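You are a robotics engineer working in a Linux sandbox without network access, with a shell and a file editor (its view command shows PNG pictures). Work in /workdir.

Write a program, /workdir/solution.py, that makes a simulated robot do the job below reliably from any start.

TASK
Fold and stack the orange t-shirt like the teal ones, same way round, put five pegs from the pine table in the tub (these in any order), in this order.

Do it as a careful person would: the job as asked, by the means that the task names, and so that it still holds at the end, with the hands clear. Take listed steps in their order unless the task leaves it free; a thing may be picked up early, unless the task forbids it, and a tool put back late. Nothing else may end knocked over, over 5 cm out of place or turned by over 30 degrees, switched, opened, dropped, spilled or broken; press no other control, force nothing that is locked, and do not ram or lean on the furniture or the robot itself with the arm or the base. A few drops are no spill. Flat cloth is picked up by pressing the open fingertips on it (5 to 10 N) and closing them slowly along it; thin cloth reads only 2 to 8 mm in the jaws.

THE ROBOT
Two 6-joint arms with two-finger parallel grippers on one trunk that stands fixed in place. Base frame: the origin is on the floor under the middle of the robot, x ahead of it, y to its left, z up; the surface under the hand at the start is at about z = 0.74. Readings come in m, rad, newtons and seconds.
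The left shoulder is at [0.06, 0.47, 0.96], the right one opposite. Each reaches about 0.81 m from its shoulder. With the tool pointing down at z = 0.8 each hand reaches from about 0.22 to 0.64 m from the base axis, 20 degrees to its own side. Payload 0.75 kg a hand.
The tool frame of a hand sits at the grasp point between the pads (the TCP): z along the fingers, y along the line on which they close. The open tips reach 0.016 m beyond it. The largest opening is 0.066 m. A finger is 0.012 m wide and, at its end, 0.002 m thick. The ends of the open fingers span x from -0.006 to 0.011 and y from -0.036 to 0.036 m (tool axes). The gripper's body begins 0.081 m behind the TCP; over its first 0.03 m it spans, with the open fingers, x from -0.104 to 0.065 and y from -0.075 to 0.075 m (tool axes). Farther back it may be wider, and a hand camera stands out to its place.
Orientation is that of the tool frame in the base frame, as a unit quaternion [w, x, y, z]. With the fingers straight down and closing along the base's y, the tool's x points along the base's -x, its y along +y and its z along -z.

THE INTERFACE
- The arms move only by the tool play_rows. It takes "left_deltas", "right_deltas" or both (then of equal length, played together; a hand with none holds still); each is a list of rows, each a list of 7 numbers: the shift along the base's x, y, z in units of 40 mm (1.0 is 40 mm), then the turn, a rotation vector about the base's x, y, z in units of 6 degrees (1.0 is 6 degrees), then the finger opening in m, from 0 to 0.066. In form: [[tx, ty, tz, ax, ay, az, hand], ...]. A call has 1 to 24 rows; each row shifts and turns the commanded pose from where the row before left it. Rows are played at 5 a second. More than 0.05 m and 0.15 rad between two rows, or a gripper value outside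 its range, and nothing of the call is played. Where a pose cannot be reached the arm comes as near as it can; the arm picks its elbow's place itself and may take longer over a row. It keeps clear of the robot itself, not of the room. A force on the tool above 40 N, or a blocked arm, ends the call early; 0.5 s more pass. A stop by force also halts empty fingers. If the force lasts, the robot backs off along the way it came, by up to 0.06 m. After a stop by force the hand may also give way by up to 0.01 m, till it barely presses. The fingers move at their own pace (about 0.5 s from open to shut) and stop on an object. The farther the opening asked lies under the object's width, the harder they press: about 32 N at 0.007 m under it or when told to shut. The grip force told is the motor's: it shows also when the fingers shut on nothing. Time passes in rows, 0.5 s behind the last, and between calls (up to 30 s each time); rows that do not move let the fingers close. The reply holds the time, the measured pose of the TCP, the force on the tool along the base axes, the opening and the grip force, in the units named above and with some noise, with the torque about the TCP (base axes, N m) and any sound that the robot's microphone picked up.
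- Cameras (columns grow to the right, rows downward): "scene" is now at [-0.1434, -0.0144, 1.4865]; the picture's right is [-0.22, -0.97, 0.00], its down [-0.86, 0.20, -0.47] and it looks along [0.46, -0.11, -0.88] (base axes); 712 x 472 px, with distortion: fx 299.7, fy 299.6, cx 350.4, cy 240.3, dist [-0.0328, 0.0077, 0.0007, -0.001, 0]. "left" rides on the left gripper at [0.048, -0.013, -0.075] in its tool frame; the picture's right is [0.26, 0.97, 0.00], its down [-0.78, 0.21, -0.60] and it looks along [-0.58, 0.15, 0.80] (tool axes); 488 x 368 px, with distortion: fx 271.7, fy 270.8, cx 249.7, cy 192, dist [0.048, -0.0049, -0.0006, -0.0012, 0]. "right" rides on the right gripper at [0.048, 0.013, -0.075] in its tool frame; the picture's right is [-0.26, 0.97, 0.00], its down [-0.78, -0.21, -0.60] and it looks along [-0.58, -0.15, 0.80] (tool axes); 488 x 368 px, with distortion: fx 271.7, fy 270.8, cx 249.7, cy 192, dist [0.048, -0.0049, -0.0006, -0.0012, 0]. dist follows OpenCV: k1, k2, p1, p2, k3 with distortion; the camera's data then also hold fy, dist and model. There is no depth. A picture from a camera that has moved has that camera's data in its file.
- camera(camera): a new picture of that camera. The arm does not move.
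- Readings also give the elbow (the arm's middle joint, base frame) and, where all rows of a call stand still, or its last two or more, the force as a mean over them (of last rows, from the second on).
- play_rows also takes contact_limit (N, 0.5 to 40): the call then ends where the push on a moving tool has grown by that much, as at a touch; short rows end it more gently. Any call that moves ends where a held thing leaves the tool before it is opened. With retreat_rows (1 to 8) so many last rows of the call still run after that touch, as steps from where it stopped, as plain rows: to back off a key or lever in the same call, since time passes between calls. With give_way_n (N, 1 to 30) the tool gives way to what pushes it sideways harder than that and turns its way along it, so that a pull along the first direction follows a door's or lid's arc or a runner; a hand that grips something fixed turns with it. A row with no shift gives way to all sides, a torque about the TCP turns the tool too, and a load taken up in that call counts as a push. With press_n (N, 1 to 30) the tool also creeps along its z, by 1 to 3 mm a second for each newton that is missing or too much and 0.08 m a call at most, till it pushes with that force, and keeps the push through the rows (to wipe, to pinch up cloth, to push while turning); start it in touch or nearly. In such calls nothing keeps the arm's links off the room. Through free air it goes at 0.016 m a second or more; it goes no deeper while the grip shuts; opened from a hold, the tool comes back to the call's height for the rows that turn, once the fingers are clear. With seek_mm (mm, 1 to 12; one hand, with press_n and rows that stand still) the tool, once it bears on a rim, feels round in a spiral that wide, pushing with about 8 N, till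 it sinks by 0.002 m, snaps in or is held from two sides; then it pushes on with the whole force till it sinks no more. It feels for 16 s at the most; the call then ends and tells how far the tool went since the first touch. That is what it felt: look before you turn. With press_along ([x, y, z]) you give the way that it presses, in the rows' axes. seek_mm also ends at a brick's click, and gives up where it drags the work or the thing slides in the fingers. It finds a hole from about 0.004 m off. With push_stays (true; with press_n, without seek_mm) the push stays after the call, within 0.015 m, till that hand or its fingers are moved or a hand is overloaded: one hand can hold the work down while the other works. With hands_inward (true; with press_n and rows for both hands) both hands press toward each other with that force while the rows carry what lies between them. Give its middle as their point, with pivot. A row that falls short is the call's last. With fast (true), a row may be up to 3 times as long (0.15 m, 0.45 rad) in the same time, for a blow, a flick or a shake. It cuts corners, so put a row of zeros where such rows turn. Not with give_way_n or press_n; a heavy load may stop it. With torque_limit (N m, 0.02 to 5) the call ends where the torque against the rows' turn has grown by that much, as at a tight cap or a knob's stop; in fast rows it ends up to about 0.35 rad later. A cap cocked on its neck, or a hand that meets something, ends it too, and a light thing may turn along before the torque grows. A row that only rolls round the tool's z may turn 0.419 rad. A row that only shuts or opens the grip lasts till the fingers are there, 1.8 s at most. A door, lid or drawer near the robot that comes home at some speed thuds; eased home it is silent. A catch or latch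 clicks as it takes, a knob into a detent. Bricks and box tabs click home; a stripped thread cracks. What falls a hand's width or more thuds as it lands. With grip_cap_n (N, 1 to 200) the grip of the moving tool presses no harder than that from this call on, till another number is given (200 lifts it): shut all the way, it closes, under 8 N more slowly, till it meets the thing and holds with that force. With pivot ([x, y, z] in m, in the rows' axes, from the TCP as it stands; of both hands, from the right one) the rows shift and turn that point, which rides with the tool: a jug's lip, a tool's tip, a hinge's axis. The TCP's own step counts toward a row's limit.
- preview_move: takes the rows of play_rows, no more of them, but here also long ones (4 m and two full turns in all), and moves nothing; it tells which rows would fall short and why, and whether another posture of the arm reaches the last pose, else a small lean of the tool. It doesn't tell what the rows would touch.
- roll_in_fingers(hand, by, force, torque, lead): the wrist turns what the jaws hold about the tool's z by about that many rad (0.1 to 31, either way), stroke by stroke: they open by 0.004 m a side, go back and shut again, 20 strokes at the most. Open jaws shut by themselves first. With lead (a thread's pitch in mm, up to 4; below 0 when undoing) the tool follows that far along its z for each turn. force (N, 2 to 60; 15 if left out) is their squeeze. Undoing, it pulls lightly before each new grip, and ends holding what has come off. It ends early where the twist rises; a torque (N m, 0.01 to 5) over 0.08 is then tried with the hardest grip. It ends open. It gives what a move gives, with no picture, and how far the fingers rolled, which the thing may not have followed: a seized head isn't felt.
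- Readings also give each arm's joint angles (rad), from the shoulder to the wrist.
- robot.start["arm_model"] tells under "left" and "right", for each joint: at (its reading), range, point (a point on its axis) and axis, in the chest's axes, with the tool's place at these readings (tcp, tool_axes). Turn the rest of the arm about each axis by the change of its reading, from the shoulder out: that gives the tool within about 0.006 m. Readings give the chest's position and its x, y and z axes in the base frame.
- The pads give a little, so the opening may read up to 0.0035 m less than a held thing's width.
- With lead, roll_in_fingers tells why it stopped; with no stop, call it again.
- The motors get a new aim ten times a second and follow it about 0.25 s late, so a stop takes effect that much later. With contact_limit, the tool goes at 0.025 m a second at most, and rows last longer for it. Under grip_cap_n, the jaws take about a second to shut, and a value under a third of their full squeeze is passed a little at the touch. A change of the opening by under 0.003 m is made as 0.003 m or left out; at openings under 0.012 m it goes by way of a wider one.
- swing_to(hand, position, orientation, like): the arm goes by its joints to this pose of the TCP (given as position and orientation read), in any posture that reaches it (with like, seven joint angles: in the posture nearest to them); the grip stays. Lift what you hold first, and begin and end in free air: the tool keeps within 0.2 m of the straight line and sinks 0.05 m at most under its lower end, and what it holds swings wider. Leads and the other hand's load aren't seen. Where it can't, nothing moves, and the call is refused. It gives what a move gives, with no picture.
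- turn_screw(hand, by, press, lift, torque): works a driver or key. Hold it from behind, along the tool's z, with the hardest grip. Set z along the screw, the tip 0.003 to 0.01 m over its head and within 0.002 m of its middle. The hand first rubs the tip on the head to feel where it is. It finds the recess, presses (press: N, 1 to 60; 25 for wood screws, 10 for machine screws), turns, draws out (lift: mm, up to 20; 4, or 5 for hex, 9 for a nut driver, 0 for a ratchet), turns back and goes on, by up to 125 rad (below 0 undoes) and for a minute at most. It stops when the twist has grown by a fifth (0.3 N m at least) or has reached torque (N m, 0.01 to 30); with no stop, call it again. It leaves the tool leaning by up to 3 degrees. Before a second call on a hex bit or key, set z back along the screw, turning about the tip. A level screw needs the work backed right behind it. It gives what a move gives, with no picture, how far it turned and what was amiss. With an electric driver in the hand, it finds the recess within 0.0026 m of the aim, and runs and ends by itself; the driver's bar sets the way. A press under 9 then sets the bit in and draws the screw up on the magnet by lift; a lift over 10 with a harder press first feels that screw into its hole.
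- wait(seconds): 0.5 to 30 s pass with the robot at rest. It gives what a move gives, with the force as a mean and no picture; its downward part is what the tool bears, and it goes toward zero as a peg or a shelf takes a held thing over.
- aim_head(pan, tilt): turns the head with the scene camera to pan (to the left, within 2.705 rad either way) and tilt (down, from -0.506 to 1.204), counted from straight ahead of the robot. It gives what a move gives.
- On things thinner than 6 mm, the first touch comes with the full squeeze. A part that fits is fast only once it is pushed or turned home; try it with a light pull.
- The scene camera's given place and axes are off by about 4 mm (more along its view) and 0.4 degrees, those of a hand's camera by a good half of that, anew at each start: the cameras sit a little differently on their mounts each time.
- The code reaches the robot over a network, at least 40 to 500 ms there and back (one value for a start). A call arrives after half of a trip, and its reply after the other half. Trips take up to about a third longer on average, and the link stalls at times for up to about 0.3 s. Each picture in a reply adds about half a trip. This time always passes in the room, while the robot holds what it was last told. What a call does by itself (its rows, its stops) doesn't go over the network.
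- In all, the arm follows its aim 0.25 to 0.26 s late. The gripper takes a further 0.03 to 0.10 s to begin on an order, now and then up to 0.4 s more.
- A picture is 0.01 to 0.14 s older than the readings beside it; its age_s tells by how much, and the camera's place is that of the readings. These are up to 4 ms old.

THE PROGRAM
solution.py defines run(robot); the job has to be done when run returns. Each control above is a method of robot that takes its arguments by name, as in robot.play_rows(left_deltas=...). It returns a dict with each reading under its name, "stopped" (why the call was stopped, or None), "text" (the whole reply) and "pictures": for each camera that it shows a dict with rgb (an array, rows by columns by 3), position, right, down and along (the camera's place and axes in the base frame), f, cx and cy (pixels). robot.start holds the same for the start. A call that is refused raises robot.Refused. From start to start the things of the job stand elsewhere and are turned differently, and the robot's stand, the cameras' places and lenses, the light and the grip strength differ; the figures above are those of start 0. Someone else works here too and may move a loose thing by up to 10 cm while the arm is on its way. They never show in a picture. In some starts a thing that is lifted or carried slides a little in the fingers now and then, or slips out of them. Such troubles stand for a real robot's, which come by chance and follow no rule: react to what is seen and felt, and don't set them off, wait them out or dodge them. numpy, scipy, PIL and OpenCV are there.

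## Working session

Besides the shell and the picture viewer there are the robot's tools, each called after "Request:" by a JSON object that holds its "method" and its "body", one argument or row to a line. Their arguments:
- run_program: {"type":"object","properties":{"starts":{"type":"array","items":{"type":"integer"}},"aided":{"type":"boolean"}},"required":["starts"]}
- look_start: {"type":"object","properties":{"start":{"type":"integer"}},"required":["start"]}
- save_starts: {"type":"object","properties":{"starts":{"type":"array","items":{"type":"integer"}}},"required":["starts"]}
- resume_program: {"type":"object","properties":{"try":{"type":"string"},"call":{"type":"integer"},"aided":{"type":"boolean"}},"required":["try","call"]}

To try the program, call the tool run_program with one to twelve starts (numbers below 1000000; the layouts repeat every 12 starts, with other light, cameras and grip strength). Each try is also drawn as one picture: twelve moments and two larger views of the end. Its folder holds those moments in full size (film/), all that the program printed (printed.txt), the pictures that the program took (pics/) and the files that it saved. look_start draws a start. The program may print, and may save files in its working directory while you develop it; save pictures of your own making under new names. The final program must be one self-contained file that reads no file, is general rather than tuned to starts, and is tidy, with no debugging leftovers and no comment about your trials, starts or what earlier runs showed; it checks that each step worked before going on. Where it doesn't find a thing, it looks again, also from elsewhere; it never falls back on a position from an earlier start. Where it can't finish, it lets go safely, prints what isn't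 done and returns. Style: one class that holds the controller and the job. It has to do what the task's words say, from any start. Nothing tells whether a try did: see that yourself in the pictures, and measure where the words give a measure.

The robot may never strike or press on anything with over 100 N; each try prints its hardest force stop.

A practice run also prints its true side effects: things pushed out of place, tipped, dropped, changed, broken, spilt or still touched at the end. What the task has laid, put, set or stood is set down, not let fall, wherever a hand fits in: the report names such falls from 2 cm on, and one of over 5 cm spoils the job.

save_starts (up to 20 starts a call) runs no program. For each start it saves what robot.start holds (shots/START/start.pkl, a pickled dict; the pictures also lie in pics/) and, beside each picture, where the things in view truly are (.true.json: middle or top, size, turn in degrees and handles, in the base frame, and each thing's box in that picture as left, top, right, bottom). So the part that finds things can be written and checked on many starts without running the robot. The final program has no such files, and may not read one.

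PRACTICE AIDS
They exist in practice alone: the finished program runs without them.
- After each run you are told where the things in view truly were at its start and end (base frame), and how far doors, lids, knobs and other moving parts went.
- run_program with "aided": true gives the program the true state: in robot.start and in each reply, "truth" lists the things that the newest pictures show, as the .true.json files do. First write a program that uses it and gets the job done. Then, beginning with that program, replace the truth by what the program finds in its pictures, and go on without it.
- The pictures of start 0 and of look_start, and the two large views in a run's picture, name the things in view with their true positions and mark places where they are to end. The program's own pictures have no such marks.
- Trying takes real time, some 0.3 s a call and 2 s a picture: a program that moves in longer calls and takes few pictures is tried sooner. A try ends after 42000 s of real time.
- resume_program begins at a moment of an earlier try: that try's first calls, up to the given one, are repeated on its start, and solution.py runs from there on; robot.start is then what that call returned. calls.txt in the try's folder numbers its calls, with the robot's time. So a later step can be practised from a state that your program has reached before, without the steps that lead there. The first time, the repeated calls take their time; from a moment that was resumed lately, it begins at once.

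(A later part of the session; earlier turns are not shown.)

```bash
cd /workdir; cat dev/b2.py dev/b3.py
```

```text
L1,L2,HAND=0.3059,0.2999,0.2157
def fits(h,tip,R,m=0.0):
    w=tip-R.apply([0,0,HAND])-SH[h]; d=np.linalg.norm(w)
    if d>0.592-m: return False
    return np.arccos(w[2]/d)-np.arccos((L1**2+d*d-L2**2)/(2*L1*d))<1.40-m*4
def radius(h,p): return np.linalg.norm(p[:2]-SH[h][:2])
def stiff(h,p): return 1400*(0.47/min(radius(h,p),0.6))**1.5
class C2(Ctl):
    def play(s,ways,tag='',**kw):
        n=max(len(w) for w in ways.values())
        ways={h:w+[w[-1]]*(n-len(w)) for h,w in ways.items()}
        for i in range(0,n,24):
            a={}
            for h,w in ways.items():
                a[h+'_deltas'],s.cmd[h]=s.rows(h,w[i:i+24]); s.grip[h]=w[i:i+24][-1][2]
            s.r=s.robot.play_rows(**a,**kw)
            for h in ways: s.log(h,tag)
            for l in s.r['text'].split('\n'):
                if 'short' in l or 'sound' in l or 'heard' in l: say('   !!',l)
            if s.r['stopped'] or 'out of reach' in s.r['text']:
                for h in ways: s.cmd[h]=s.pose(h)
                return False
        return True
    def lean_for(s,hand,p,h,dirn=None,base=(0,0),reach=0.585):
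        rad=p-SH[hand][:2]; rad/=np.linalg.norm(rad)
        dirn=rad if dirn is None else dirn*np.sign(dirn@rad)
        for k in np.arange(0,0.9,0.02):
            L=np.array(base)+dirn*k
            if fits(hand,xyz(p,h),orient(0,L),0.592-reach) and fits(hand,xyz(p,-0.015),orient(0,L),0.592-reach): break
        return L
    def fz(s,h): return s.r[h+'_contact_force'][2]
    def press(s,h,p,R,w,h0=0.002,force=8,hover=0.07,low=0.02):
        s.go(h,(xyz(p,hover),R,w),(xyz(p,low+h0),R,w),tag='above')
        e=s.ctip(h)-s.tip(h); k=stiff(h,p)
        s.go(h,(xyz(p,h0-force/k)+e*[0.8,0.8,1],R,w),step=0.012,tag='down')
        for _ in range(3):
            d=force+5-s.fz(h)
            if -8<d<3: break
            s.go(h,(s.ctip(h)-[0,0,np.clip(d/k,-0.004,0.006)],R,w),tag='more')
    def pinch(s,h,p,R,w,h0=0.002,force=9,hover=0.07,low=0.02):
        s.press(h,p,R,w,h0,force,hover,low)
        c=s.ctip(h); z=R.apply([0,0,1]); 
        s.play({h:[(c,R,0)]},'close')
        return s.r[h+'_opening']>0.0007
    def slide(s,h,p0,p1,yaw0,yaw1,w=0.066,force=6,h0=0.002,lean=(0,0),step=0.02,low=0.03,how='pos'):
        s.press(h,p0,orient(yaw0,s.lean_for(h,p0,0.05,base=lean)),w,h0,force,low=low)
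        z0=s.tip(h)[2]-TABLE; depth=s.tip(h)[2]-s.ctip(h)[2]
        n=max(2,int(np.ceil(max(np.linalg.norm(p1-p0)/step,abs(yaw1-yaw0)/0.13)))); way=[]
        for k in range(1,n+1):
            p=p0+(p1-p0)*k/n
            way.append((xyz(p,z0-(force/stiff(h,p) if how=='pos' else depth)),orient(yaw0+(yaw1-yaw0)*k/n,s.lean_for(h,p,0.05,base=lean)),w))
        s.play({h:s.line(h,way)},'slide',**({} if how=='pos' else dict(press_n=force)))
        if how!='pos': s.cmd[h]=(s.pose(h)[0]-[0,0,force/stiff(h,p1)+0.004],s.cmd[h][1])
        s.go(h,(xyz(s.tip(h),0.08),None,None),tag='up')
    def roll(s,h,p1,yaw0,yaw1,lean0,lean1,height,end,n=14,rise=0.25,h0=0.012,shots=(),cams=('left',)):
        p0=s.ctip(h)[:2]; way=[(xyz(p0,h0),None,0)]
        for k in range(1,n+1):
            f=k/n; g=(1-np.cos(np.pi*f))/2*0.5+f*0.5
            up=np.sin(np.pi/2*min(1,f/rise)); dn=np.sin(np.pi/2*min(1,(1-f)/rise))
            z=h0+(height-h0)*up if f<0.5 else end+(height-end)*dn
            p=p0+(p1-p0)*g
            L=s.lean_for(h,p,z,base=np.array(lean0)+(np.array(lean1)-np.array(lean0))*f,reach=0.59)
            way.append((xyz(p,z),orient(yaw0+(yaw1-yaw0)*f,L),0))
        cuts=[0,*shots,n+1]
        for a,b in zip(cuts[:-1],cuts[1:]):
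            s.play({h:s.line(h,way[a:b],step=0.047,turn=0.147)},'roll')
            if shots: s.look(*cams)
    def move_frame(s,p0,p1,da):
        r=s.o-p0; s.setframe(p1+r*np.cos(da)+perp(r)*np.sin(da),s.a+da)
    def refit(s,poly,h=0.006,closed=True):
        P,N=outline(np.array(poly)); s.fit(P,N,h)
    def park(s):
        s.go('right',(xyz((0.26,-0.48),0.28),orient(0),None),tag='park',step=0.048)
def release(s,h,fwd,ro,sweep,end):
    c=s.ctip(h); R=s.cmd[h][1]; c=c.copy(); c[2]+=np.clip(TABLE+end-s.tip(h)[2],-0.012,0.012)*0.7
    s.play({h:[(c,R,ro)]},'open')
    top=c+np.r_[-fwd*0.0,0.10]; y=ang(R.apply([-1,0,0])); 
    if not fits(h,top,R): top[:2]-=0.03*(top[:2]-SH[h][:2])/radius(h,top)
    s.go(h,(c+np.r_[fwd*sweep,0.004],None,None),(c+np.r_[fwd*(sweep+0.005),0.04],None,None),(top,None,None),step=0.025,tag='away')
def side(s,sg,V):
    h='right'; w=V['w']; L=V['L']
    lo,hi=HALF[3]*[1,sg],HALF[4]*[1,sg]; e=lo+(hi-lo)*V['at']; n=np.array([0.5,-sg*0.866])
    a=e+n*(L-w/2); m=e+n*L; y0=sg*D(30)
    b=np.array([m[0]+V['du'],2*sg*V['line']-m[1]+sg*w/2*0.8-sg*0.004])
    l0=s.lean_for(h,s.xy(*a),0.05,unit(s.a+y0))
    s.pinch(h,s.xy(*a),orient(s.a+y0,l0),w)
    s.play({h:s.arc(h,s.xy(*b),s.a+y0,s.a-y0,l0,s.v*sg*V['lean'],V['hf']*abs(m[1]-sg*V['line']),0.016)},'arc')
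    release(s,h,-sg*s.v,V['ro'],V['sweep'],0.018)
    s.park(); s.look('scene')
STRIP=[[0,-0.092],[0,0.092],[0.432,0.092],[0.452,0.055],[0.435,0],[0.452,-0.055],[0.432,-0.092],[0,-0.092]]
def sides(s,V):
    s.play({'left':s.line('left',[(xyz((0.42,0.08),0.13),orient(-np.pi/2,(0,-D(10))),0.066)]),'right':s.line('right',[(xyz((0.26,-0.48),0.28),orient(0),None)])},'obs')
    s.look('scene')
    P,N=outline(HALF); s.fit(np.r_[P,P*[1,-1]],np.r_[N,N*[1,-1]]); s.shirt('start')
    side(s,-1,V)
    s.fit(np.r_[P,P[-4:]*[1,-1]],np.r_[N,N[-4:]*[1,-1]]); s.shirt('right')
    side(s,1,V); s.refit(STRIP); s.shirt('left')
    say('   EDGE R',np.round(s.side(-1)[1],3).tolist(),'\n   EDGE L',np.round(s.side(1)[1],3).tolist())
def closeup(s,p):
    s.go('right',(xyz(p-[0.03,0],0.2),orient(0,s.lean_for('right',p-[0.03,0],0.2,base=(-D(12),0))),0.066)); s.look('right')
def table_colour(p):
    c=cv2.GaussianBlur(p['rgb'].astype(np.float32),(0,0),1)+4
    a,b,l=np.log(c[...,0]/c[...,1]),np.log(c[...,2]/c[...,1]),c.mean(-1)
    m=(b<-0.12)&(a>-0.05)&(a<0.36)&(l>60)
    return np.median(a[m]),np.median(b[m]),np.median(l[m])
class HandView(View):
    def __init__(s,p,ref):
        s.p=p; s.rgb=cv2.GaussianBlur(p['rgb'].astype(np.float32),(0,0),1)+4; s.a0,s.b0,s.l0=ref
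    def edges(s,pts,nrm,h,back=0.03,out=0.03):
        t=np.arange(-back-0.004,out+0.004,0.0005)
        a,b,l=s.chroma(pts[:,None]+t[None,:,None]*nrm[:,None],h); o=(a-s.a0)/0.4; lit=(l>0.42*s.l0)&(b<s.b0+0.18)
        res=np.full(len(pts),np.nan)
        for i in range(len(pts)):
            for k in sorted(np.nonzero((o[i,8:-9]>=0.55)&(o[i,9:-8]<0.55))[0]+8,key=lambda k:abs(t[k])):
                if lit[i,k-8:k-2].all() and lit[i,k+4:k+9].all() and (o[i,k+4:k+9]<0.4).all() and (o[i,k-8:k-2]>0.7).all(): res[i]=t[k]; break
        return res
class C3(C2):
    def __init__(s,robot):
        super().__init__(robot); s.bias=np.zeros(2)
        s.ref={h:table_colour(robot.start['pictures'][h]) for h in ('left','right') if h in robot.start['pictures']}
    def look(s,*cams):
        for c in cams:
            r=s.robot.camera(camera=c); s.truth=r.get('truth') or s.truth; s.note(); p=r['pictures'][c]
            if c=='scene': p['position']=np.array(p['position'])+np.r_[s.bias,0]; s.view=View(p)
            else: s.hview=HandView(p,s.ref.setdefault(c,table_colour(p)))
    def peek(s,h,poly,height=0.003):
        s.look(h); P,N=outline(np.array(poly),0.005); M=np.array([s.u,s.v]); p=s.o+P@M; n=N@M; e=np.zeros(2)
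        for reach in (0.03,0.012):
            d=s.hview.edges(p+e,n,height,reach,reach); k=~np.isnan(d)
            if k.sum()<3: say('   PEEK none'); return e
            A=n[k]; w=np.ones(k.sum())
            for _ in range(8):
                x=np.linalg.solve((A.T*w)@A+0.2*np.eye(2),(A.T*w)@d[k]); w=1/(1+((A@x-d[k])/0.003)**2)
            e=e+x
        say('   PEEK',np.round(M@e*1e3,1),k.sum(),'of',len(k),np.sqrt(np.mean((A@x-d[k])**2)).round(4)); return e
    def press(s,h,p,R,w,h0=0.002,force=8,hover=0.07,low=0.02,poly=None,ph=0.003):
        s.go(h,(xyz(p,hover),R,w),(xyz(p,low+h0),R,w),tag='above'); s.e=np.zeros(2)
        e=s.ctip(h)-s.tip(h); k=stiff(h,p)
        if poly is not None:
            s.e=s.peek(h,poly,ph); p=p+s.e; s.setframe(s.o+s.e,s.a)
            if np.linalg.norm(s.e)>0.005:
                s.go(h,(xyz(p,low+h0+0.012),R,w),(xyz(p,low+h0-0.004),R,w),tag='above'); e=s.ctip(h)-s.tip(h)
        s.go(h,(xyz(p,h0-force/k)+e*[0.8,0.8,1],R,w),step=0.012,tag='down')
        for _ in range(3):
            d=force+5-s.fz(h)
            if -8<d<3: break
            s.go(h,(s.ctip(h)-[0,0,np.clip(d/k,-0.004,0.006)],R,w),tag='more')
    def pinch(s,h,p,R,w,h0=0.002,force=9,**kw):
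        s.press(h,p,R,w,h0,force,**kw); t=s.r['time_s']
        s.play({h:[(s.ctip(h),R,0)]},'close')
        if s.r['time_s']-t>3 or s.r[h+'_gripper_force']<10:
            say('   TEXT',s.r['text'][:300].replace('\n',' | '),'....',s.r['text'][-300:].replace('\n',' | '))
            s.play({h:[(s.ctip(h)+[0,0,0.004],R,0)]*3},'close2')
        return s.r[h+'_opening']>0.0007
    def clear(s,h,height=0.11):
        p=s.tip(h)[:2]; y=ang(s.cmd[h][1].apply([-1,0,0]))
        if radius(h,p)>0.55: p=p-0.03*(p-SH[h][:2])/radius(h,p)
        s.go(h,(xyz(p,height),orient(y,s.lean_for(h,p,height)),None),tag='away')
def side(s,sg,V):
    h='right'; w=V['w']; L=V['L']
    lo,hi=HALF[3]*[1,sg],HALF[4]*[1,sg]; e=lo+(hi-lo)*V['at']; n=np.array([0.5,-sg*0.866])
    poly=np.array([[0.2,0.1665],HALF[2],HALF[3],HALF[4]])*[1,sg]; poly=poly[::sg]
    if V['ridge']: a=m=e+n*0.012; y0=-sg*D(60); y1=sg*D(60); off=0
    else: a=e+n*(L-w/2); m=e+n*L; y0=sg*D(30); y1=-y0; off=sg*(w/2*0.8-0.004)
    b=np.array([m[0]+V['du'],2*sg*V['line']-m[1]+off-sg*V['more']])
    l0=s.lean_for(h,s.xy(*a),0.05,unit(s.a+y0))
    s.pinch(h,s.xy(*a),orient(s.a+y0,l0),w,poly=poly)
    if sg<0: s.bias+=s.e
    s.play({h:s.arc(h,s.xy(*b),s.a+y0,s.a+y1,l0,s.v*sg*V['lean'],V['hf']*abs(m[1]-sg*V['line']),V['end'])},'arc')
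    release(s,h,-sg*s.v,V['ro'],V['sweep'],V['end']+0.002)
    if V['stroke']:
        s.look('scene'); s.shirt('prestroke')
        p,q=s.xy(0.335,sg*0.055),s.xy(0.335,-sg*0.085); y=s.a+np.pi/2; z=V['stroke']+(0.004 if sg>0 else 0)
        R0,R1=(orient(y,s.lean_for(h,x,0.05,base=s.v*sg*D(25))) for x in (p,q))
        s.go(h,(xyz(p,0.07),R0,0.05),(xyz(p,z),R0,0.05),tag='above')
        s.go(h,(xyz(q,z),R1,None),step=0.02,tag='stroke'); s.clear(h)
    s.park(); s.look('scene')
def sides(s,V):
    s.play({'left':s.line('left',[(xyz((0.50,0.10),0.16),orient(-np.pi/2-0.12,(-0.08,-D(40))),0.066)]),'right':s.line('right',[(xyz((0.26,-0.48),0.28),orient(0),None)])},'obs')
    s.look('scene')
    P,N=outline(HALF); s.fit(np.r_[P,P*[1,-1]],np.r_[N,N*[1,-1]]); s.shirt('start')
    side(s,-1,V)
    s.fit(np.r_[P,P[-4:]*[1,-1]],np.r_[N,N[-4:]*[1,-1]]); s.shirt('right')
    side(s,1,V); s.refit(STRIP); s.shirt('left')
    say('   EDGE R',np.round(s.side(-1)[1],3)[::3].tolist(),'\n   EDGE L',np.round(s.side(1)[1],3)[::3].tolist())
def snap(s,p,hh=0.16):
    q=p+[0.0,0]; s.go('right',(xyz(q,hh),orient(0,s.lean_for('right',q,hh,base=(0,0))),0.066)); s.look('right')
def edge(s,pts,n,h=0.012):
    d=s.view.edges(np.array([s.xy(*p) for p in pts]),np.tile(n,(len(pts),1)),h,0.05,0.05)
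    return 0. if np.isnan(d).all() else float(np.nanmedian(d))
```

```bash
cd /workdir; cat dev/b4.py dev/e7.py; cat lib.py mont.py snaps.py lg.py grips.py
```

```text
class C4(C3):
    def moves(s,pts,step=0.04,tag='go',**kw):
        n=len(next(iter(pts.values()))); ways={h:[] for h in pts}; at={h:(s.ctip(h),s.cmd[h][1],s.grip[h]) for h in pts}
        for i in range(n):
            seg={h:s.line(h,[pts[h][i]],step,start=at[h]) for h in pts}; m=max(map(len,seg.values()))
            for h in pts:
                (t0,R0,_),(t1,R1,o)=at[h],seg[h][-1]; rv=(R1*R0.inv()).as_rotvec()
                ways[h]+=[(t0+(t1-t0)*k/m,Rot.from_rotvec(rv*k/m)*R0,o) for k in range(1,m+1)]; at[h]=seg[h][-1]
        return s.play(ways,tag,**kw)
    def pinch2(s,G,force=9,hover=0.08,low=0.035):
        s.moves({h:[(xyz(g['p'],hover),g['R'],g['w']),(xyz(g['p'],low+g['h0']),g['R'],g['w'])] for h,g in G.items()},tag='above')
        for h,g in G.items():
            g['e']=s.peek(h,g['poly'],g['ph']) if g.get('poly') is not None else np.zeros(2); g['p']=g['p']+g['e']
        s.moves({h:[(xyz(g['p'],low+g['h0']+0.012),None,None),(xyz(g['p'],low+g['h0']-0.006),None,None)] for h,g in G.items()},tag='above')
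        s.moves({h:[(xyz(g['p'],g['h0']-force/stiff(h,g['p']))+(s.ctip(h)-s.tip(h))*[0.8,0.8,1],None,None)] for h,g in G.items()},step=0.012,tag='down')
        for _ in range(3):
            d={h:force+5-s.fz(h) for h in G}; d={h:0 if -8<x<3 else np.clip(x/stiff(h,G[h]['p']),-0.004,0.006) for h,x in d.items()}
            if not any(d.values()): break
            s.moves({h:[(s.ctip(h)-[0,0,d[h]],None,None)] for h in G},tag='more')
        ways={}
        for h,g in G.items():
            y=g['R'].apply([0,1,0]); y=y*-np.sign(y[2]); c=s.ctip(h)
            if abs(y[2])>0.15: ways[h]=[(c+y*g['w']/2*f,g['R'],g['w']*(1-f) if f<0.8 else 0) for f in (0.15,0.3,0.45,0.6,0.75,0.9,1,1,1,1)]
            else: ways[h]=[(c,g['R'],0)]
        s.play(ways,'close')
def side(s,sg,V):
    h='right'; w=V['w']; L=w+V['in']
    lo,hi=HALF[3]*[1,sg],HALF[4]*[1,sg]; e=lo+(hi-lo)*V['at']; n=np.array([0.5,-sg*0.866])
    poly=np.array([[0.2,0.1665],HALF[2],HALF[3],HALF[4]])*[1,sg]; poly=poly[::sg]
    if V['ridge']: a=m=e+n*V['ridge']; y0=-sg*D(60); y1=sg*D(60); off=0
    else: a=e+n*(L-w/2); m=e+n*L; y0=sg*D(30); y1=-y0; off=sg*0.008
    b=np.array([m[0]+V['du'],2*sg*V['line']-m[1]+off])
    l0=s.lean_for(h,s.xy(*a),0.05,unit(s.a+y0))
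    s.pinch(h,s.xy(*a),orient(s.a+y0,l0),w,poly=poly)
    s.play({h:s.arc(h,s.xy(*b),s.a+y0,s.a+y1,l0,s.v*sg*V['lean'],V['hf']*abs(m[1]-sg*V['line']),V['end'])},'arc')
    release(s,h,-sg*s.v,V['ro'],V['sweep'],V['end']+0.002)
    s.park(); s.look('scene')
def sides(s,V):
    s.play({'left':s.line('left',[(xyz((0.30,0.25),0.25),orient(0),0.066)]),'right':s.line('right',[(xyz((0.26,-0.48),0.28),orient(0),None)])},'obs')
    s.look('scene')
    P,N=outline(HALF); s.fit(np.r_[P,P*[1,-1]],np.r_[N,N*[1,-1]]); s.shirt('start')
    side(s,-1,V)
    s.fit(np.r_[P,P[-4:]*[1,-1]],np.r_[N,N[-4:]*[1,-1]]); s.shirt('right')
    side(s,1,V); s.refit(STRIP); s.shirt('left')
    say('   EDGE R',np.round(s.side(-1)[1],3)[::3].tolist(),'\n   EDGE L',np.round(s.side(1)[1],3)[::3].tolist())
def snap(s,p,hh=0.2):
    q=p+[0.03,0.0]; s.go('right',(xyz(q,hh),orient(-D(15),s.lean_for('right',q,hh,base=(-D(22),0))),0.066)); s.look('right')
def place(s,V):
    p=s.xy(V['su'],0); q=p+np.array([max(0,0.27-s.o[0]),max(0,-0.2-s.o[1])])
    s.slide('right',p,q,s.a+np.pi/2,s.a+np.pi/2,w=0.05,how='force',force=4,low=0.035); s.move_frame(p,q,0)
    s.park(); s.look('scene'); s.shirt('slid raw'); s.refit(STRIP); s.refit(STRIP); s.shirt('slid')
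def hem2(s,V):
    G={}; w=V['hw']; end={}; top={}
    for h,sg in (('left',1),('right',-1)):
        ve=sg*(0.092+edge(s,[(u,sg*0.092) for u in (0.015,0.025,0.035)],sg*s.v,0.008)); h0=0.004
        if V['P']==1: uv=(w/2+V['hu'],ve-sg*0.022); d0=-sg*s.v; d1=d0
        elif V['P']==2: k=(V['hL']-w/2)*0.707; uv=(k+0.004,ve-sg*(k+0.004)); d0=(-s.u-sg*s.v)*0.707; d1=(s.u-sg*s.v)*0.707
        else: uv=(0.015,ve-sg*(V['hL']-w/2)); d0=-s.u; d1=-s.u
        p=s.xy(*uv); base=d0*D(25)
        if V['P']==3:
            y0=y1=s.a; L0=s.lean_for(h,p,0.05,s.v,base=-sg*s.v*D(25)); h0+=w/2*np.sin(np.linalg.norm(L0))
        else:
            y0,y1=ang(d0),ang(d1); L0=base
            while not fits(h,xyz(p,0.08),orient(y0,L0),0.007) and np.linalg.norm(L0)<0.8: L0=L0+d0*0.02
        poly=np.array([[0,sg*0.02],[0,ve],[0.07,ve]])[::sg]
        G[h]=dict(p=p,R=orient(y0,L0),w=w,h0=h0,poly=poly,ph=0.007,y0=y0,y1=y1,L0=L0,sg=sg,v=uv[1],u=uv[0])
    s.moves({h:[(xyz(g['p'],0.2),g['R'],w)] for h,g in G.items()},tag='ready')
    s.pinch2(G)
    H=V['hH']; u0=(V['hx']-s.o[0])/s.u[0]; span=np.interp(H,[0.16,0.2,0.24,0.28],[0.36,0.33,0.295,0.26])
    def pts(h,L):
        g=G[h]; out=[]
        for u,z,f in L:
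            p=s.xy(u,g['v'])+g['e']; y=g['y0']+((g['y1']-g['y0']+np.pi)%(2*np.pi)-np.pi)*f
            b=g['L0']*(1-f)-g['sg']*s.v*D(22)*f
            out.append((xyz(p,z),orient(y,s.lean_for(h,p,z,base=b)),0))
        return out
    ok=s.moves({h:pts(h,[(G[h]['u'],0.03,0),(0.0,0.12,0.1),(u0,H,0.3)]) for h in G},step=0.03,tag='lift')
    s.look('scene','right'); t=s.shirt('lifted')
    uc=s.uv(t['neck'])[0] if t else u0+span; say('   SPAN',uc-u0)
    uf=uc-0.218; ue=uc-0.012-G['left']['u']
    s.moves({h:pts(h,[(uf,min(H,0.19),0.5),(uf+0.09,0.14,0.7),(ue-0.04,0.07,0.9),(ue,0.028,1)]) for h in G},step=0.03,tag='lay')
    s.look('scene')
    s.moves({h:[(None,None,0.025)] for h in G},tag='open')
    s.moves({h:[(s.ctip(h)-s.cmd[h][1].apply([0,0,0.04]),None,None),(s.ctip(h)-s.cmd[h][1].apply([0,0,0.1]),None,None)] for h in G},tag='away')
    s.moves({'left':[(xyz((0.42,0.10),0.16),orient(-np.pi/2,(0,-D(40))),0.066)],'right':[(xyz((0.26,-0.48),0.28),orient(0),0.066)]},tag='park')
    s.setframe(s.xy(uc-0.435,0),s.a); s.look('scene'); s.refit(PACK,0.012); s.shirt('half')
PACK=[[0.21,-0.095],[0.21,0.095],[0.432,0.095],[0.452,0.055],[0.435,0],[0.452,-0.055],[0.432,-0.095],[0.21,-0.095]]
def measure(s):
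    uf=0.215-edge(s,[(0.215,v) for v in (-0.05,-0.03,-0.015,0,0.015,0.03,0.05)],-s.u,0.01)
    vl=0.095+edge(s,[(u,0.095) for u in (0.26,0.28,0.3,0.32,0.34)],s.v); vr=-0.095-edge(s,[(u,-0.095) for u in (0.26,0.28,0.3,0.32,0.34)],-s.v,0.025)
    say('   PACK',round(uf,3),round(vl,3),round(vr,3)); return uf,vl,vr
def finish(s,C):
    h='right'; c=s.ctip(h); s.play({h:[(c,s.cmd[h][1],0.035)]},'open')
    s.go(h,(c-s.cmd[h][1].apply([0,0,0.05]),None,None),(c+[0.02,-0.02,0.16],None,None),tag='away')
    s.go(h,(xyz((0.42,-0.2),0.3),orient(0),0.066)); s.look('scene','left'); s.shirt('end')
    snap(s,C,0.22)
def flip(s,V):
    h='right'; t=s.known['pile']; C=np.array(t['centre'][:2]); A=D(t['yaw']+90); U=unit(A); W=perp(U)
    P=lambda u,v,z: xyz(C+u*U+v*W,z)
    uf,vl,vr=measure(s); um=(uf+0.44)/2; w=V['tw']; L=V['tL']; H=V['H']; ln=V['pl']
    if V['T']==1:
        y=s.a+np.pi/2; vm=(vl+vr)/2; a=s.xy(uf+L-w/2,vm)
        s.pinch2({h:dict(p=a,R=orient(y),w=w,h0=0.005,poly=[[uf,-0.05],[uf,0.05]],ph=0.012)},hover=0.1,low=0.045)
        q=s.xy(uf+0.12,vm); hl=V['hl']; y1=A-np.pi/2; far=V['far']
        for seg in [[(xyz(a,0.03),None,0),(xyz(s.xy(uf+0.03,vm),0.12),None,0),(xyz(q,0.22),orient(y,-s.u*hl),0),(xyz(q,0.29),None,0)],
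          [((xyz(q,0.29)+P(far,0,0.29))/2,orient((y+y1)/2,-unit((y+y1)/2-np.pi/2)*hl),0),(P(far,0,0.29),orient(y1,U*hl),0)],
          [(P(far-0.02,0,0.25 if far<0.14 else 0.22),None,0),(P(0.04,0,0.18),None,0)],
          [(P(-0.05,0,0.12),orient(y1),0),(P(-0.105,0,0.07),orient(y1),0)]]:
            s.go(h,*seg,step=0.035,tag='carry'); s.look('left')
        return finish(s,C)
    a=s.xy(um,vl-L+w/2*np.cos(ln)); l0=s.lean_for(h,a,0.05,s.u,base=-s.v*ln)
    s.pinch2({h:dict(p=a,R=orient(s.a,l0),w=w,h0=(0.001 if ln else 0.006)+w/2*np.sin(ln),poly=[[uf+0.02,vl],[um+0.03,vl]],ph=0.018)},hover=0.1,low=0.045)
    a=s.ctip(h)[:2]; end=P(0,-0.08,0.068); via=P(0,0.2,0)
    pts=[(1-f)**2*a+2*f*(1-f)*via[:2]+f*f*end[:2] for f in np.linspace(0,1,200)]; S=np.r_[0,np.cumsum(np.linalg.norm(np.diff(pts,axis=0),axis=1))]; T=S[-1]
    way=[(xyz(a,0.02),None,0)]; n=int(T/0.03); H2=max(H,0.125)
    for k in range(1,n+1):
        d=T*k/n; p=pts[min(199,np.searchsorted(S,d))]; f=min(1,d/0.3)
        z=np.interp(d,[0,0.03,0.06,0.1,min(T-0.22,0.3),T-0.13,T],[0.02,0.6*H,0.85*H,H,H2,H2,0.068])
        way.append((xyz(p,z),orient(s.a+(A-s.a)*f,s.lean_for(h,p,z,base=(f-1)*s.v*ln+W*V['el']*f)),0))
    for i,j in ((0,n//4),(n//4,n//2),(n//2,3*n//4),(3*n//4,n+1)):
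        s.go(h,*way[i:j],step=0.047,tag='carry'); s.look('left')
    finish(s,C)
def run(robot):
    s=C4(robot); s.frame()
    k=s.variant([0,1,7,8,12,13,19,20,24,25,31,32])
    V={'w':0.034,'in':0.003,**dict(at=0.5,du=0.015,line=0.098,lean=D(35),hf=0.55,ro=0.012,sweep=0.055,end=0.016,ridge=0,su=0.22,
        P=1,hw=0.04,hu=0.002,hL=0.03,hH=0.22,hx=0.2,T=2,tw=0.05,tL=0.035,pl=0,H=0.1,el=D(35),hl=D(35),far=0.17)}
    V.update([{},dict(w=0.028),dict(w=0.042),dict(du=0.028),dict(at=0.38),dict(ridge=0.014,w=0.04,sweep=0.02,ro=0.025)][k%6])
    V.update([dict(P=1),dict(P=2,hw=0.045,hL=0.035),dict(P=3,hw=0.05,hL=0.03)][k//4]); V.update([{},dict(hH=0.25),dict(su=0.17),dict(hH=0.25,su=0.17)][k%4])
    V.update([{},dict(pl=D(35),tw=0.066,tL=0.045),dict(T=1,tL=0.035),dict(H=0.14,el=D(50),tL=0.028)][k%4])
    say(V)
    sides(s,V); snap(s,s.xy(0.25,0)); place(s,V); hem2(s,V); snap(s,s.xy(0.32,0)); flip(s,V)
import numpy as np, cv2, pickle, json
def project(p, P):
    P=np.asarray(P,float); d=P-np.asarray(p['position'])
    x=d@np.asarray(p['right']); y=d@np.asarray(p['down']); z=d@np.asarray(p['along'])
    z=np.where(z>1e-3,z,np.nan)
    x=x/z;y=y/z
    k1,k2,p1,p2,k3=p['dist']; r=x*x+y*y
    s=1+k1*r+k2*r*r+k3*r**3
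    u=x*s+2*p1*x*y+p2*(r+2*x*x); v=y*s+p1*(r+2*y*y)+2*p2*x*y
    return np.stack([p['f']*u+p['cx'],p['fy']*v+p['cy']],-1)
def ortho(p,z=0.742,x0=0.1,x1=0.9,y0=-0.8,y1=0.6,res=0.001):
    xs=np.arange(x1,x0,-res); ys=np.arange(y1,y0,-res)
    X,Y=np.meshgrid(xs,ys,indexing='ij')
    uv=np.nan_to_num(project(p,np.stack([X,Y,np.full_like(X,z)],-1)),nan=-10).astype(np.float32)
    return cv2.remap(p['rgb'],uv[...,0],uv[...,1],cv2.INTER_CUBIC)
def load(path):
    p=json.load(open(path.replace('.png','.json')))
    p['rgb']=cv2.imread(path)[...,::-1].copy()
    return p
def grid(im,x0=0.1,x1=0.9,y0=-0.8,y1=0.6,res=0.001,step=0.1):
    im=im.copy()
    for x in np.arange(np.ceil(x0/step)*step,x1,step):
        r=int(round((x1-x)/res)); cv2.line(im,(0,r),(12,r),(255,255,0),1); cv2.putText(im,f'{x:.2f}',(14,r+4),0,0.4,(255,255,0),1)
        for y in np.arange(np.ceil(y0/step)*step,y1,step):
            c=int(round((y1-y)/res)); cv2.drawMarker(im,(c,r),(255,255,255),cv2.MARKER_CROSS,5,1)
    for y in np.arange(np.ceil(y0/step)*step,y1,step):
        c=int(round((y1-y)/res)); cv2.putText(im,f'{y:.2f}',(c-15,12),0,0.4,(255,255,0),1)
    return im
def save(n,im): cv2.imwrite(n,im[...,::-1])
def ortho_frame(p,o,u,z=0.742,u0=-0.05,u1=0.5,v0=-0.3,v1=0.3,res=0.001):
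    u=np.asarray(u,float); v=np.array([-u[1],u[0]])
    U,V=np.meshgrid(np.arange(u1,u0,-res),np.arange(v1,v0,-res),indexing='ij')
    P=np.stack([o[0]+U*u[0]+V*v[0],o[1]+U*u[1]+V*v[1],np.full_like(U,z)],-1)
    uv=np.nan_to_num(project(p,P),nan=-10).astype(np.float32)
    return cv2.remap(p['rgb'],uv[...,0],uv[...,1],cv2.INTER_CUBIC)
def truth(i,name):
    for c in ('scene','right','left'):
        for t in json.load(open(f'shots/{i}/pics/000_{c}.true.json'))['things']:
            if t['name']==name: return t
import sys,glob,os
from lib import *
# usage: mont.py out mode cols dirs... ; mode: o = ortho scene, l/r = hand cams, s = scene crop
out,mode,cols=sys.argv[1],sys.argv[2],int(sys.argv[3])
x0,x1,y0,y1=[float(x) for x in os.environ.get('BOX','0.15,0.75,-0.75,0.1').split(',')]
res=float(os.environ.get('RES','0.0018')); Z=float(os.environ.get('Z','0.745'))
ims=[]
for a in sys.argv[4:]:
    d,_,sel=a.partition(':')
    fs=sorted(f for m in mode for f in glob.glob(f"runs/{d}/pics/*_{ {'o':'scene','s':'scene','l':'left','r':'right'}[m]}.png") if '/000_' not in f)
    if sel: fs=eval(f'fs[{sel}]') if ':' in sel else [fs[int(i)] for i in sel.split(',')]
    for f in fs:
        p=load(f)
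        if 'scene' in f and 'o' in mode: im=grid(ortho(p,Z,x0,x1,y0,y1,res),x0,x1,y0,y1,res)
        else: im=p['rgb'].copy()
        im=np.clip(255*(im/255.*float(os.environ.get('G','1')))**0.85,0,255).astype(np.uint8)
        cv2.putText(im,d+' '+os.path.basename(f)[:-4],(5,im.shape[0]-6),0,0.45,(0,255,0),1); ims.append(im)
H=max(i.shape[0] for i in ims); W=max(i.shape[1] for i in ims)
ims=[np.pad(i,((0,H-i.shape[0]),(0,W-i.shape[1]),(0,0))) for i in ims]
while len(ims)%cols: ims.append(np.zeros_like(ims[0]))
save(out,np.vstack([np.hstack(ims[i:i+cols]) for i in range(0,len(ims),cols)]))
import sys,glob,os
from lib import *
# snaps.py out prefix starts sel(high right pics index) z du dv res cols
out,pre,starts,sel,z,du,dv,res,cols=sys.argv[1:10]; z,du,dv,res=map(float,(z,du,dv,res)); cols=int(cols)
cam=os.environ.get('CAM','right'); ims=[]
for st in starts.split(','):
    fs=[f for f in sorted(glob.glob(f'runs/{pre}_start{st}/pics/*_{cam}.png')) if '/000_' not in f and json.load(open(f.replace('.png','.json')))['position'][2]>0.95]
    for i in sel.split(','):
        try: p=load(fs[int(i)])
        except IndexError: ims.append(np.zeros((int(du/res),int(dv/res),3),np.uint8)); continue
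        o=ortho(p,z,0.1,0.9,-0.9,0.4,0.004).astype(float)+4; m=(np.log(o[...,0]/o[...,1])>0.42)&(o[...,0]>70)
        n,lab,stt,c=cv2.connectedComponentsWithStats(m.astype(np.uint8))
        if n>1:
            k=1+np.argmax(stt[1:,4]); cx,cy=0.9-(stt[k,1]+stt[k,3]/2)*0.004,0.4-(stt[k,0]+stt[k,2]/2)*0.004
        else: cx,cy=0.4,-0.3
        im=ortho(p,z,cx-du/2,cx+du/2,cy-dv/2,cy+dv/2,res)[:int(du/res),:int(dv/res)]
        g=im.astype(np.float32); g*=190/np.percentile(g[...,0],90); im=np.clip(g,0,255).astype(np.uint8)
        cv2.putText(im,st,(3,14),0,0.5,(0,0,255),2); ims.append(im)
H=max(i.shape[0] for i in ims); W=max(i.shape[1] for i in ims)
ims=[np.pad(i,((0,H+2-i.shape[0]),(0,W+2-i.shape[1]),(0,0))) for i in ims]
while len(ims)%cols: ims.append(np.zeros_like(ims[0]))
save(out,np.vstack([np.hstack(ims[i:i+cols]) for i in range(0,len(ims),cols)]))
import sys,re
# lg.py dir from-tag : compact log
for d in sys.argv[2:]:
    print('==',d); on=sys.argv[1]=='-'
    for l in open(f'runs/{d}/log.txt'):
        if not on:
            on=sys.argv[1] in l; continue
        l=re.sub(r' q=\[.*?\]','',l); l=re.sub(r' rot=\[.*?\]','',l); l=re.sub(r' rt=\d+','',l); l=l.replace('.0,',',').replace('.0]',']').replace(', ',',')
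        if l.startswith(('park','   FIT','   EDGE','away','up ','go ')) and 'stopped' not in l: continue
        print(l.rstrip()[:170])
import re,sys
r=sys.argv[1]
for i in sys.argv[2].split(','):
    out=[];prev={}
    for l in open(f'runs/{r}_start{i}/log.txt'):
        if 'SHIRT' in l and re.search(r'SHIRT (right|left|half|end) own',l): out.append(f"T{float(re.search(r'top (\S+)',l).group(1))*1e3-740:.0f}")
        if '!!' in l: out.append('!!')
        if 'stopped' in l: out.append('STOP')
        m=re.match(r'(\w+) +t=([\d.]+).* ([rl]) tip=.* o=(\S+) g=(\S+)',l)
        if not m: continue
        tag,t,h,o,g=m.groups()
        if prev.get(h) in('close','close2') and tag!='close2': out.append(f"{h}{float(o)*1e3:.1f}")
        prev[h]=tag
    print(i,*out)
```

View /workdir/start0/pics/000_scene.png

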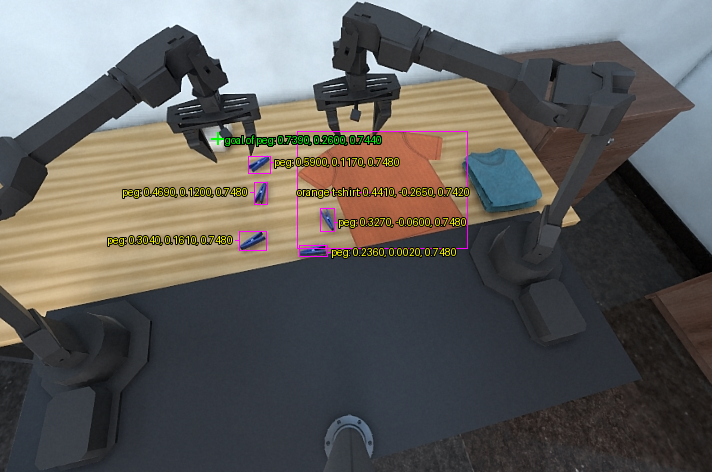

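```bash
cd /workdir; python3 grips.py 011 0,1,7,8,12,13,19,20,24,25,31,32; ls runs | tail -15; ls runs/011_start24 runs/011_start24/pics runs/011_start24/film; cat runs/011_start24/printed.txt | head -30; python3 lg.py - 011_start24 | head -120
```

```text
0 r2.9 T29 r3.2 T42 l4.6 r3.6 T46 r3.4 T77
1 r0.0 !! T10 r3.4 T27 l4.0 r4.0 T50 r5.9 T113
7 r4.3 T27 r4.1 T47 !! l6.7 r4.1 !! T57 r4.0 T93
8 r3.4 !! T27 r3.0 T28 l3.4 r4.3 T46 r4.3 !! T87
12 r3.1 T27 r3.1 T42 !! !! l1.5 r4.0 T45 r3.4 T80
13 r2.7 T31 !! !! !! r0.0 !! T31 !! !! !! l0.0 r3.1 !! !! T46 !! r2.0 !! T79
19 r4.8 T25 r2.7 T25 l2.0 r3.1 T41 r3.4 !! T95
20 r3.4 T23 r3.2 T41 l2.0 r4.2 T46 r3.1 !! T76
24 r4.6 T35 r4.6 T54 l3.2 r2.4 !! T42 r4.9 T87
25 r0.2 !! T7 r3.0 T28 l3.5 r0.0 T48 !! r4.2 T91
31 r2.9 T28 r3.4 T46 l1.7 r2.7 T50 r3.4 !! T88
32 r3.7 T30 !! !! !! !! !! !! r0.0 !! T30 l0.0 r3.0 T44 r4.1 !! T71
010_start32
010_start7
010_start8
011_start0
011_start1
011_start12
011_start13
011_start19
011_start20
011_start24
011_start25
011_start31
011_start32
011_start7
011_start8
runs/011_start24:
calls.txt
film
film.png
log.txt
pics
printed.txt
solution.py

runs/011_start24/film:
00_0s.png
01_9s.png
02_32s.png
03_39s.png
04_52s.png
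05_66s.png
06_76s.png
07_92s.png
08_104s.png
09_111s.png
10_135s.png
11_141s.png

runs/011_start24/pics:
000_left.json
000_left.png
000_right.json
000_right.png
000_scene.json
000_scene.png
002_scene.json
002_scene.png
004_right.json
004_right.png
016_scene.json
016_scene.png
018_right.json
018_right.png
030_scene.json
030_scene.png
032_right.json
032_right.png
040_scene.json
040_scene.png
044_left.json
044_left.png
045_right.json
045_right.png
051_scene.json
051_scene.png
052_right.json
052_right.png
054_scene.json
054_scene.png
059_scene.json
059_scene.png
061_right.json
061_right.png
064_right.json
064_right.png
070_left.json
070_left.png
072_left.json
072_left.png
074_left.json
074_left.png
077_left.json
077_left.png
082_scene.json
082_scene.png
083_left.json
083_left.png
085_right.json
085_right.png
== 011_start24
{'w': 0.042,'in': 0.003,'at': 0.5,'du': 0.015,'line': 0.098,'lean': np.float64(0.6108652381980153),'hf': 0.55,'ro': 0.012,'sweep': 0.055,'end': 0.016,'ridge': 0,'su': 0.2
obs      t=2.6 l tip=[0.3016,0.2482,0.9885] err=[2,-2,-1] F=[12.4,-11.5,4.5] o=0.0661 g=0.1
obs      t=2.6 r tip=[0.2615,-0.477,1.0255] err=[1,3,6] F=[11.5,0.8,3.4] o=0.0661 g=0.0
   SHIRT start own [[0.007,-0.168,0.002],[0.008,0.165,0.002],[0.355,0.25,0.003],[0.354,-0.256,0.003]] neck [0.442,-0.003,0.002] top 0.747 open 1.0 centre [0.239,-0.003,0.
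above    t=6.5 r tip=[0.5325,-0.4624,0.7696] err=[-3,-0,8] F=[-3.5,-0.9,5.4] o=0.042 g=0.0
   PEEK [-1.4 -2.4] 18 of 41 0.0006
down     t=8.9 r tip=[0.5346,-0.4627,0.7419] err=[-2,2,14] F=[-13.2,0.4,14.7] o=0.042 g=0.1
close    t=14.9 r tip=[0.5369,-0.4637,0.7419] err=[0,1,14] F=[-11.3,-0.7,13.5] o=0.0049 g=5.4
   TEXT time_s: 14.9 | left_position: [0.3017,0.2481,1.0046] | left_orientation: [-0.005,0,1,0.003] | left_contact_force: [12.8,-12.6,3.5] | left_mean force: [12.04,-11.8
close2   t=16.6 r tip=[0.5368,-0.4637,0.7419] err=[0,1,10] F=[-10,-0.6,10.3] o=0.0049 g=5.8
arc      t=19.9 r tip=[0.5344,-0.2683,0.7584] err=[-4,-1,2] F=[-20.4,-14.7,4.4] o=0.0046 g=3.7
open     t=26.7 r tip=[0.5361,-0.2678,0.7589] err=[-3,-1,3] F=[-19.6,-13,4.3] o=0.0123 g=0.0
   SHIRT right own [[0.021,-0.042,0.006],[0.01,0.165,0.002],[0.357,0.249,0.002],[0.375,0.014,0.026]] neck [0.44,-0.005,0.002] top 0.775 open 0.77 centre [0.243,0.029,0.00
above    t=37.2 r tip=[0.4977,-0.065,0.7668] err=[-4,-3,5] F=[-6.3,-7.7,4.4] o=0.0423 g=0.0
   PEEK [-0.4  0.7] 14 of 41 0.0017
down     t=39.5 r tip=[0.5028,-0.0595,0.744] err=[-1,-0,16] F=[-17.2,-16.5,14] o=0.0423 g=0.1
close    t=45.5 r tip=[0.5047,-0.0569,0.7441] err=[1,2,16] F=[-3.4,-3,12.5] o=0.0049 g=6.4
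   TEXT time_s: 45.5 | left_position: [0.3017,0.2482,1.0046] | left_orientation: [-0.005,0,1,0.003] | left_contact_force: [12.2,-10.7,3.4] | left_mean force: [12.02,-11.7
close2   t=47.1 r tip=[0.5047,-0.057,0.7441] err=[1,2,12] F=[-7.3,-7,9.8] o=0.0049 g=6.3
arc      t=50.5 r tip=[0.5394,-0.2551,0.7633] err=[1,1,7] F=[1.8,0.6,4.4] o=0.0046 g=5.2
open     t=52.1 r tip=[0.5385,-0.2551,0.7611] err=[-0,1,9] F=[2.8,-0.3,4.6] o=0.0126 g=0.1
   SHIRT left own [[0.031,-0.032,0.006],[0.035,0.077,0.006],[0.379,-0.013,0.049],[0.388,-0.021,0.015]] neck [0.446,-0.002,0.002] top 0.794 open 0.49 centre [0.252,0.002,0
above    t=66.1 r tip=[0.4217,-0.2924,0.7869] err=[1,-0,10] F=[2.4,0.5,5.6] o=0.05 g=0.2
down     t=67.8 r tip=[0.4232,-0.2913,0.7427] err=[3,1,13] F=[2,0.2,13.3] o=0.0497 g=0.0
slide    t=70.1 r tip=[0.4891,-0.2111,0.7432] err=[-1,-3,13] F=[-14,-10.1,10.1] o=0.0497 g=0.0
   SHIRT slid raw own [[0.032,-0.054,0.006],[0.031,0.054,0.006],[0.355,-0.058,0.047],[0.36,-0.068,0.015]] neck [0.419,-0.066,0.002] top 0.793 open 0.46 centre [0.239,-0.0
   SHIRT slid own [[0.031,-0.061,0.006],[0.012,0.045,0.006],[0.35,-0.012,0.047],[0.356,-0.021,0.015]] neck [0.414,-0.01,0.002] top 0.793 open 0.46 centre [0.23,0.002,0.00
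ready    t=78.9 l tip=[0.3091,-0.1299,0.9399] err=[0,5,-0] F=[-14.3,28.2,-5.5] o=0.05 g=0.0
ready    t=78.9 r tip=[0.2804,-0.2743,0.9482] err=[0,1,8] F=[1.5,-1,7.1] o=0.05 g=0.1
above    t=80.8 l tip=[0.3093,-0.134,0.7951] err=[1,0,5] F=[2.9,-6.4,4.1] o=0.05 g=0.0
above    t=80.8 r tip=[0.2813,-0.2685,0.798] err=[1,7,8] F=[1.3,0.5,6.4] o=0.05 g=0.1
   PEEK [-2.2 -2. ] 19 of 22 0.0037
   PEEK [15.5  2.2] 19 of 28 0.0034
above    t=83.7 l tip=[0.3084,-0.1348,0.7883] err=[2,1,5] F=[4.5,-7,5.3] o=0.05 g=0.0
above    t=83.7 r tip=[0.2922,-0.2732,0.7907] err=[-3,3,7] F=[-7.4,-3.2,6.5] o=0.05 g=0.1
down     t=85.5 l tip=[0.3066,-0.1356,0.7527] err=[2,1,12] F=[-1,5.2,12.5] o=0.0504 g=0.7
down     t=85.5 r tip=[0.2957,-0.275,0.7524] err=[-3,4,8] F=[-11,-8.1,21.5] o=0.0504 g=1.4
close    t=88.4 l tip=[0.3062,-0.1253,0.7447] err=[-3,-11,15] F=[5.5,-14.7,6] o=0.0035 g=29.8
close    t=88.4 r tip=[0.2986,-0.2906,0.7448] err=[5,11,11] F=[3.3,7.2,7.4] o=0.0032 g=24.3
lift     t=91.6 l tip=[0.2115,-0.1173,0.9382] err=[2,-1,-22] F=[9.6,-29.1,1.3] o=0.0032 g=29.8
lift     t=91.6 r tip=[0.198,-0.2542,0.956] err=[-1,2,-4] F=[2.6,2.1,-9.4] o=0.0024 g=23.6
   SHIRT lifted own [[-0.076,-0.064,0.208],[-0.084,0.042,0.187],[0.159,-0.02,0.047],[0.172,-0.025,0.015]] neck [0.229,0.001,0.002] top 0.973 open 0.38 centre [0.059,-0.01
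   SPAN 0.31301788235858213
lay      t=97.0 l tip=[0.4701,-0.168,0.7812] err=[-19,5,13] F=[-10.4,16.8,13] o=0.0028 g=30.2
lay      t=97.0 r tip=[0.472,-0.3092,0.7714] err=[-7,5,3] F=[-11.9,-1.6,5.2] o=0.0024 g=23.1
   !! left hand out of reach,approached as far as the arm can: row 14 (row 14: joint 2 at its end (1 is at the shoulder); short by 0.024 m and 0.017 rad)
open     t=99.6 l tip=[0.4703,-0.1681,0.7813] err=[0,-0,0] F=[5.2,-6.6,-4.4] o=0.0248 g=0.0
open     t=99.6 r tip=[0.4723,-0.3093,0.7713] err=[0,-0,-0] F=[-0.5,-0.2,-1] o=0.0245 g=0.3
   SHIRT half own [[0.422,-0.059,0.024],[0.422,0.042,0.021],[0.354,-0.021,0.029],[0.358,-0.019,0.013]] neck [0.413,0.002,0.002] top 0.782 open 0.27 centre [0.314,-0.003,0
   PACK 0.21 0.095 -0.091
above    t=110.8 r tip=[0.4382,-0.1444,0.7928] err=[7,-2,2] F=[3.9,1.3,4.2] o=0.0493 g=0.2
   PEEK [0.  1.8] 12 of 24 0.0017
above    t=112.9 r tip=[0.4379,-0.1436,0.786] err=[7,-3,1] F=[2.2,1.3,4.7] o=0.0493 g=0.1
down     t=114.7 r tip=[0.4363,-0.14,0.747] err=[11,-1,9] F=[1.7,-1.6,15.1] o=0.05 g=1.4
close    t=116.4 r tip=[0.4374,-0.1383,0.747] err=[12,0,9] F=[5,3.4,14.4] o=0.0059 g=16.8
carry    t=118.4 r tip=[0.4055,-0.2324,0.8245] err=[1,-2,-13] F=[13.2,7.2,-3.9] o=0.0049 g=30.6
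carry    t=121.3 r tip=[0.3831,-0.3826,0.8513] err=[6,2,-7] F=[12.8,0.1,-7.4] o=0.0046 g=30.0
carry    t=123.8 r tip=[0.3669,-0.5079,0.8668] err=[3,3,2] F=[-11.1,6.5,0.8] o=0.0046 g=30.1
carry    t=126.7 r tip=[0.3603,-0.6905,0.8088] err=[4,5,1] F=[-9.1,12.4,2.4] o=0.0046 g=30.4
open     t=129.3 r tip=[0.3604,-0.6919,0.8076] err=[4,4,-0] F=[-0.4,-0.9,-0.8] o=0.0347 g=0.1
   SHIRT end own [[0.398,-0.298,0.043],[0.378,-0.42,0.051],[0.329,-0.37,0.046],[0.335,-0.35,0.055]] neck [0.38,-0.386,0.057] top 0.827 open 0.26 centre [0.286,-0.383,0.05
```

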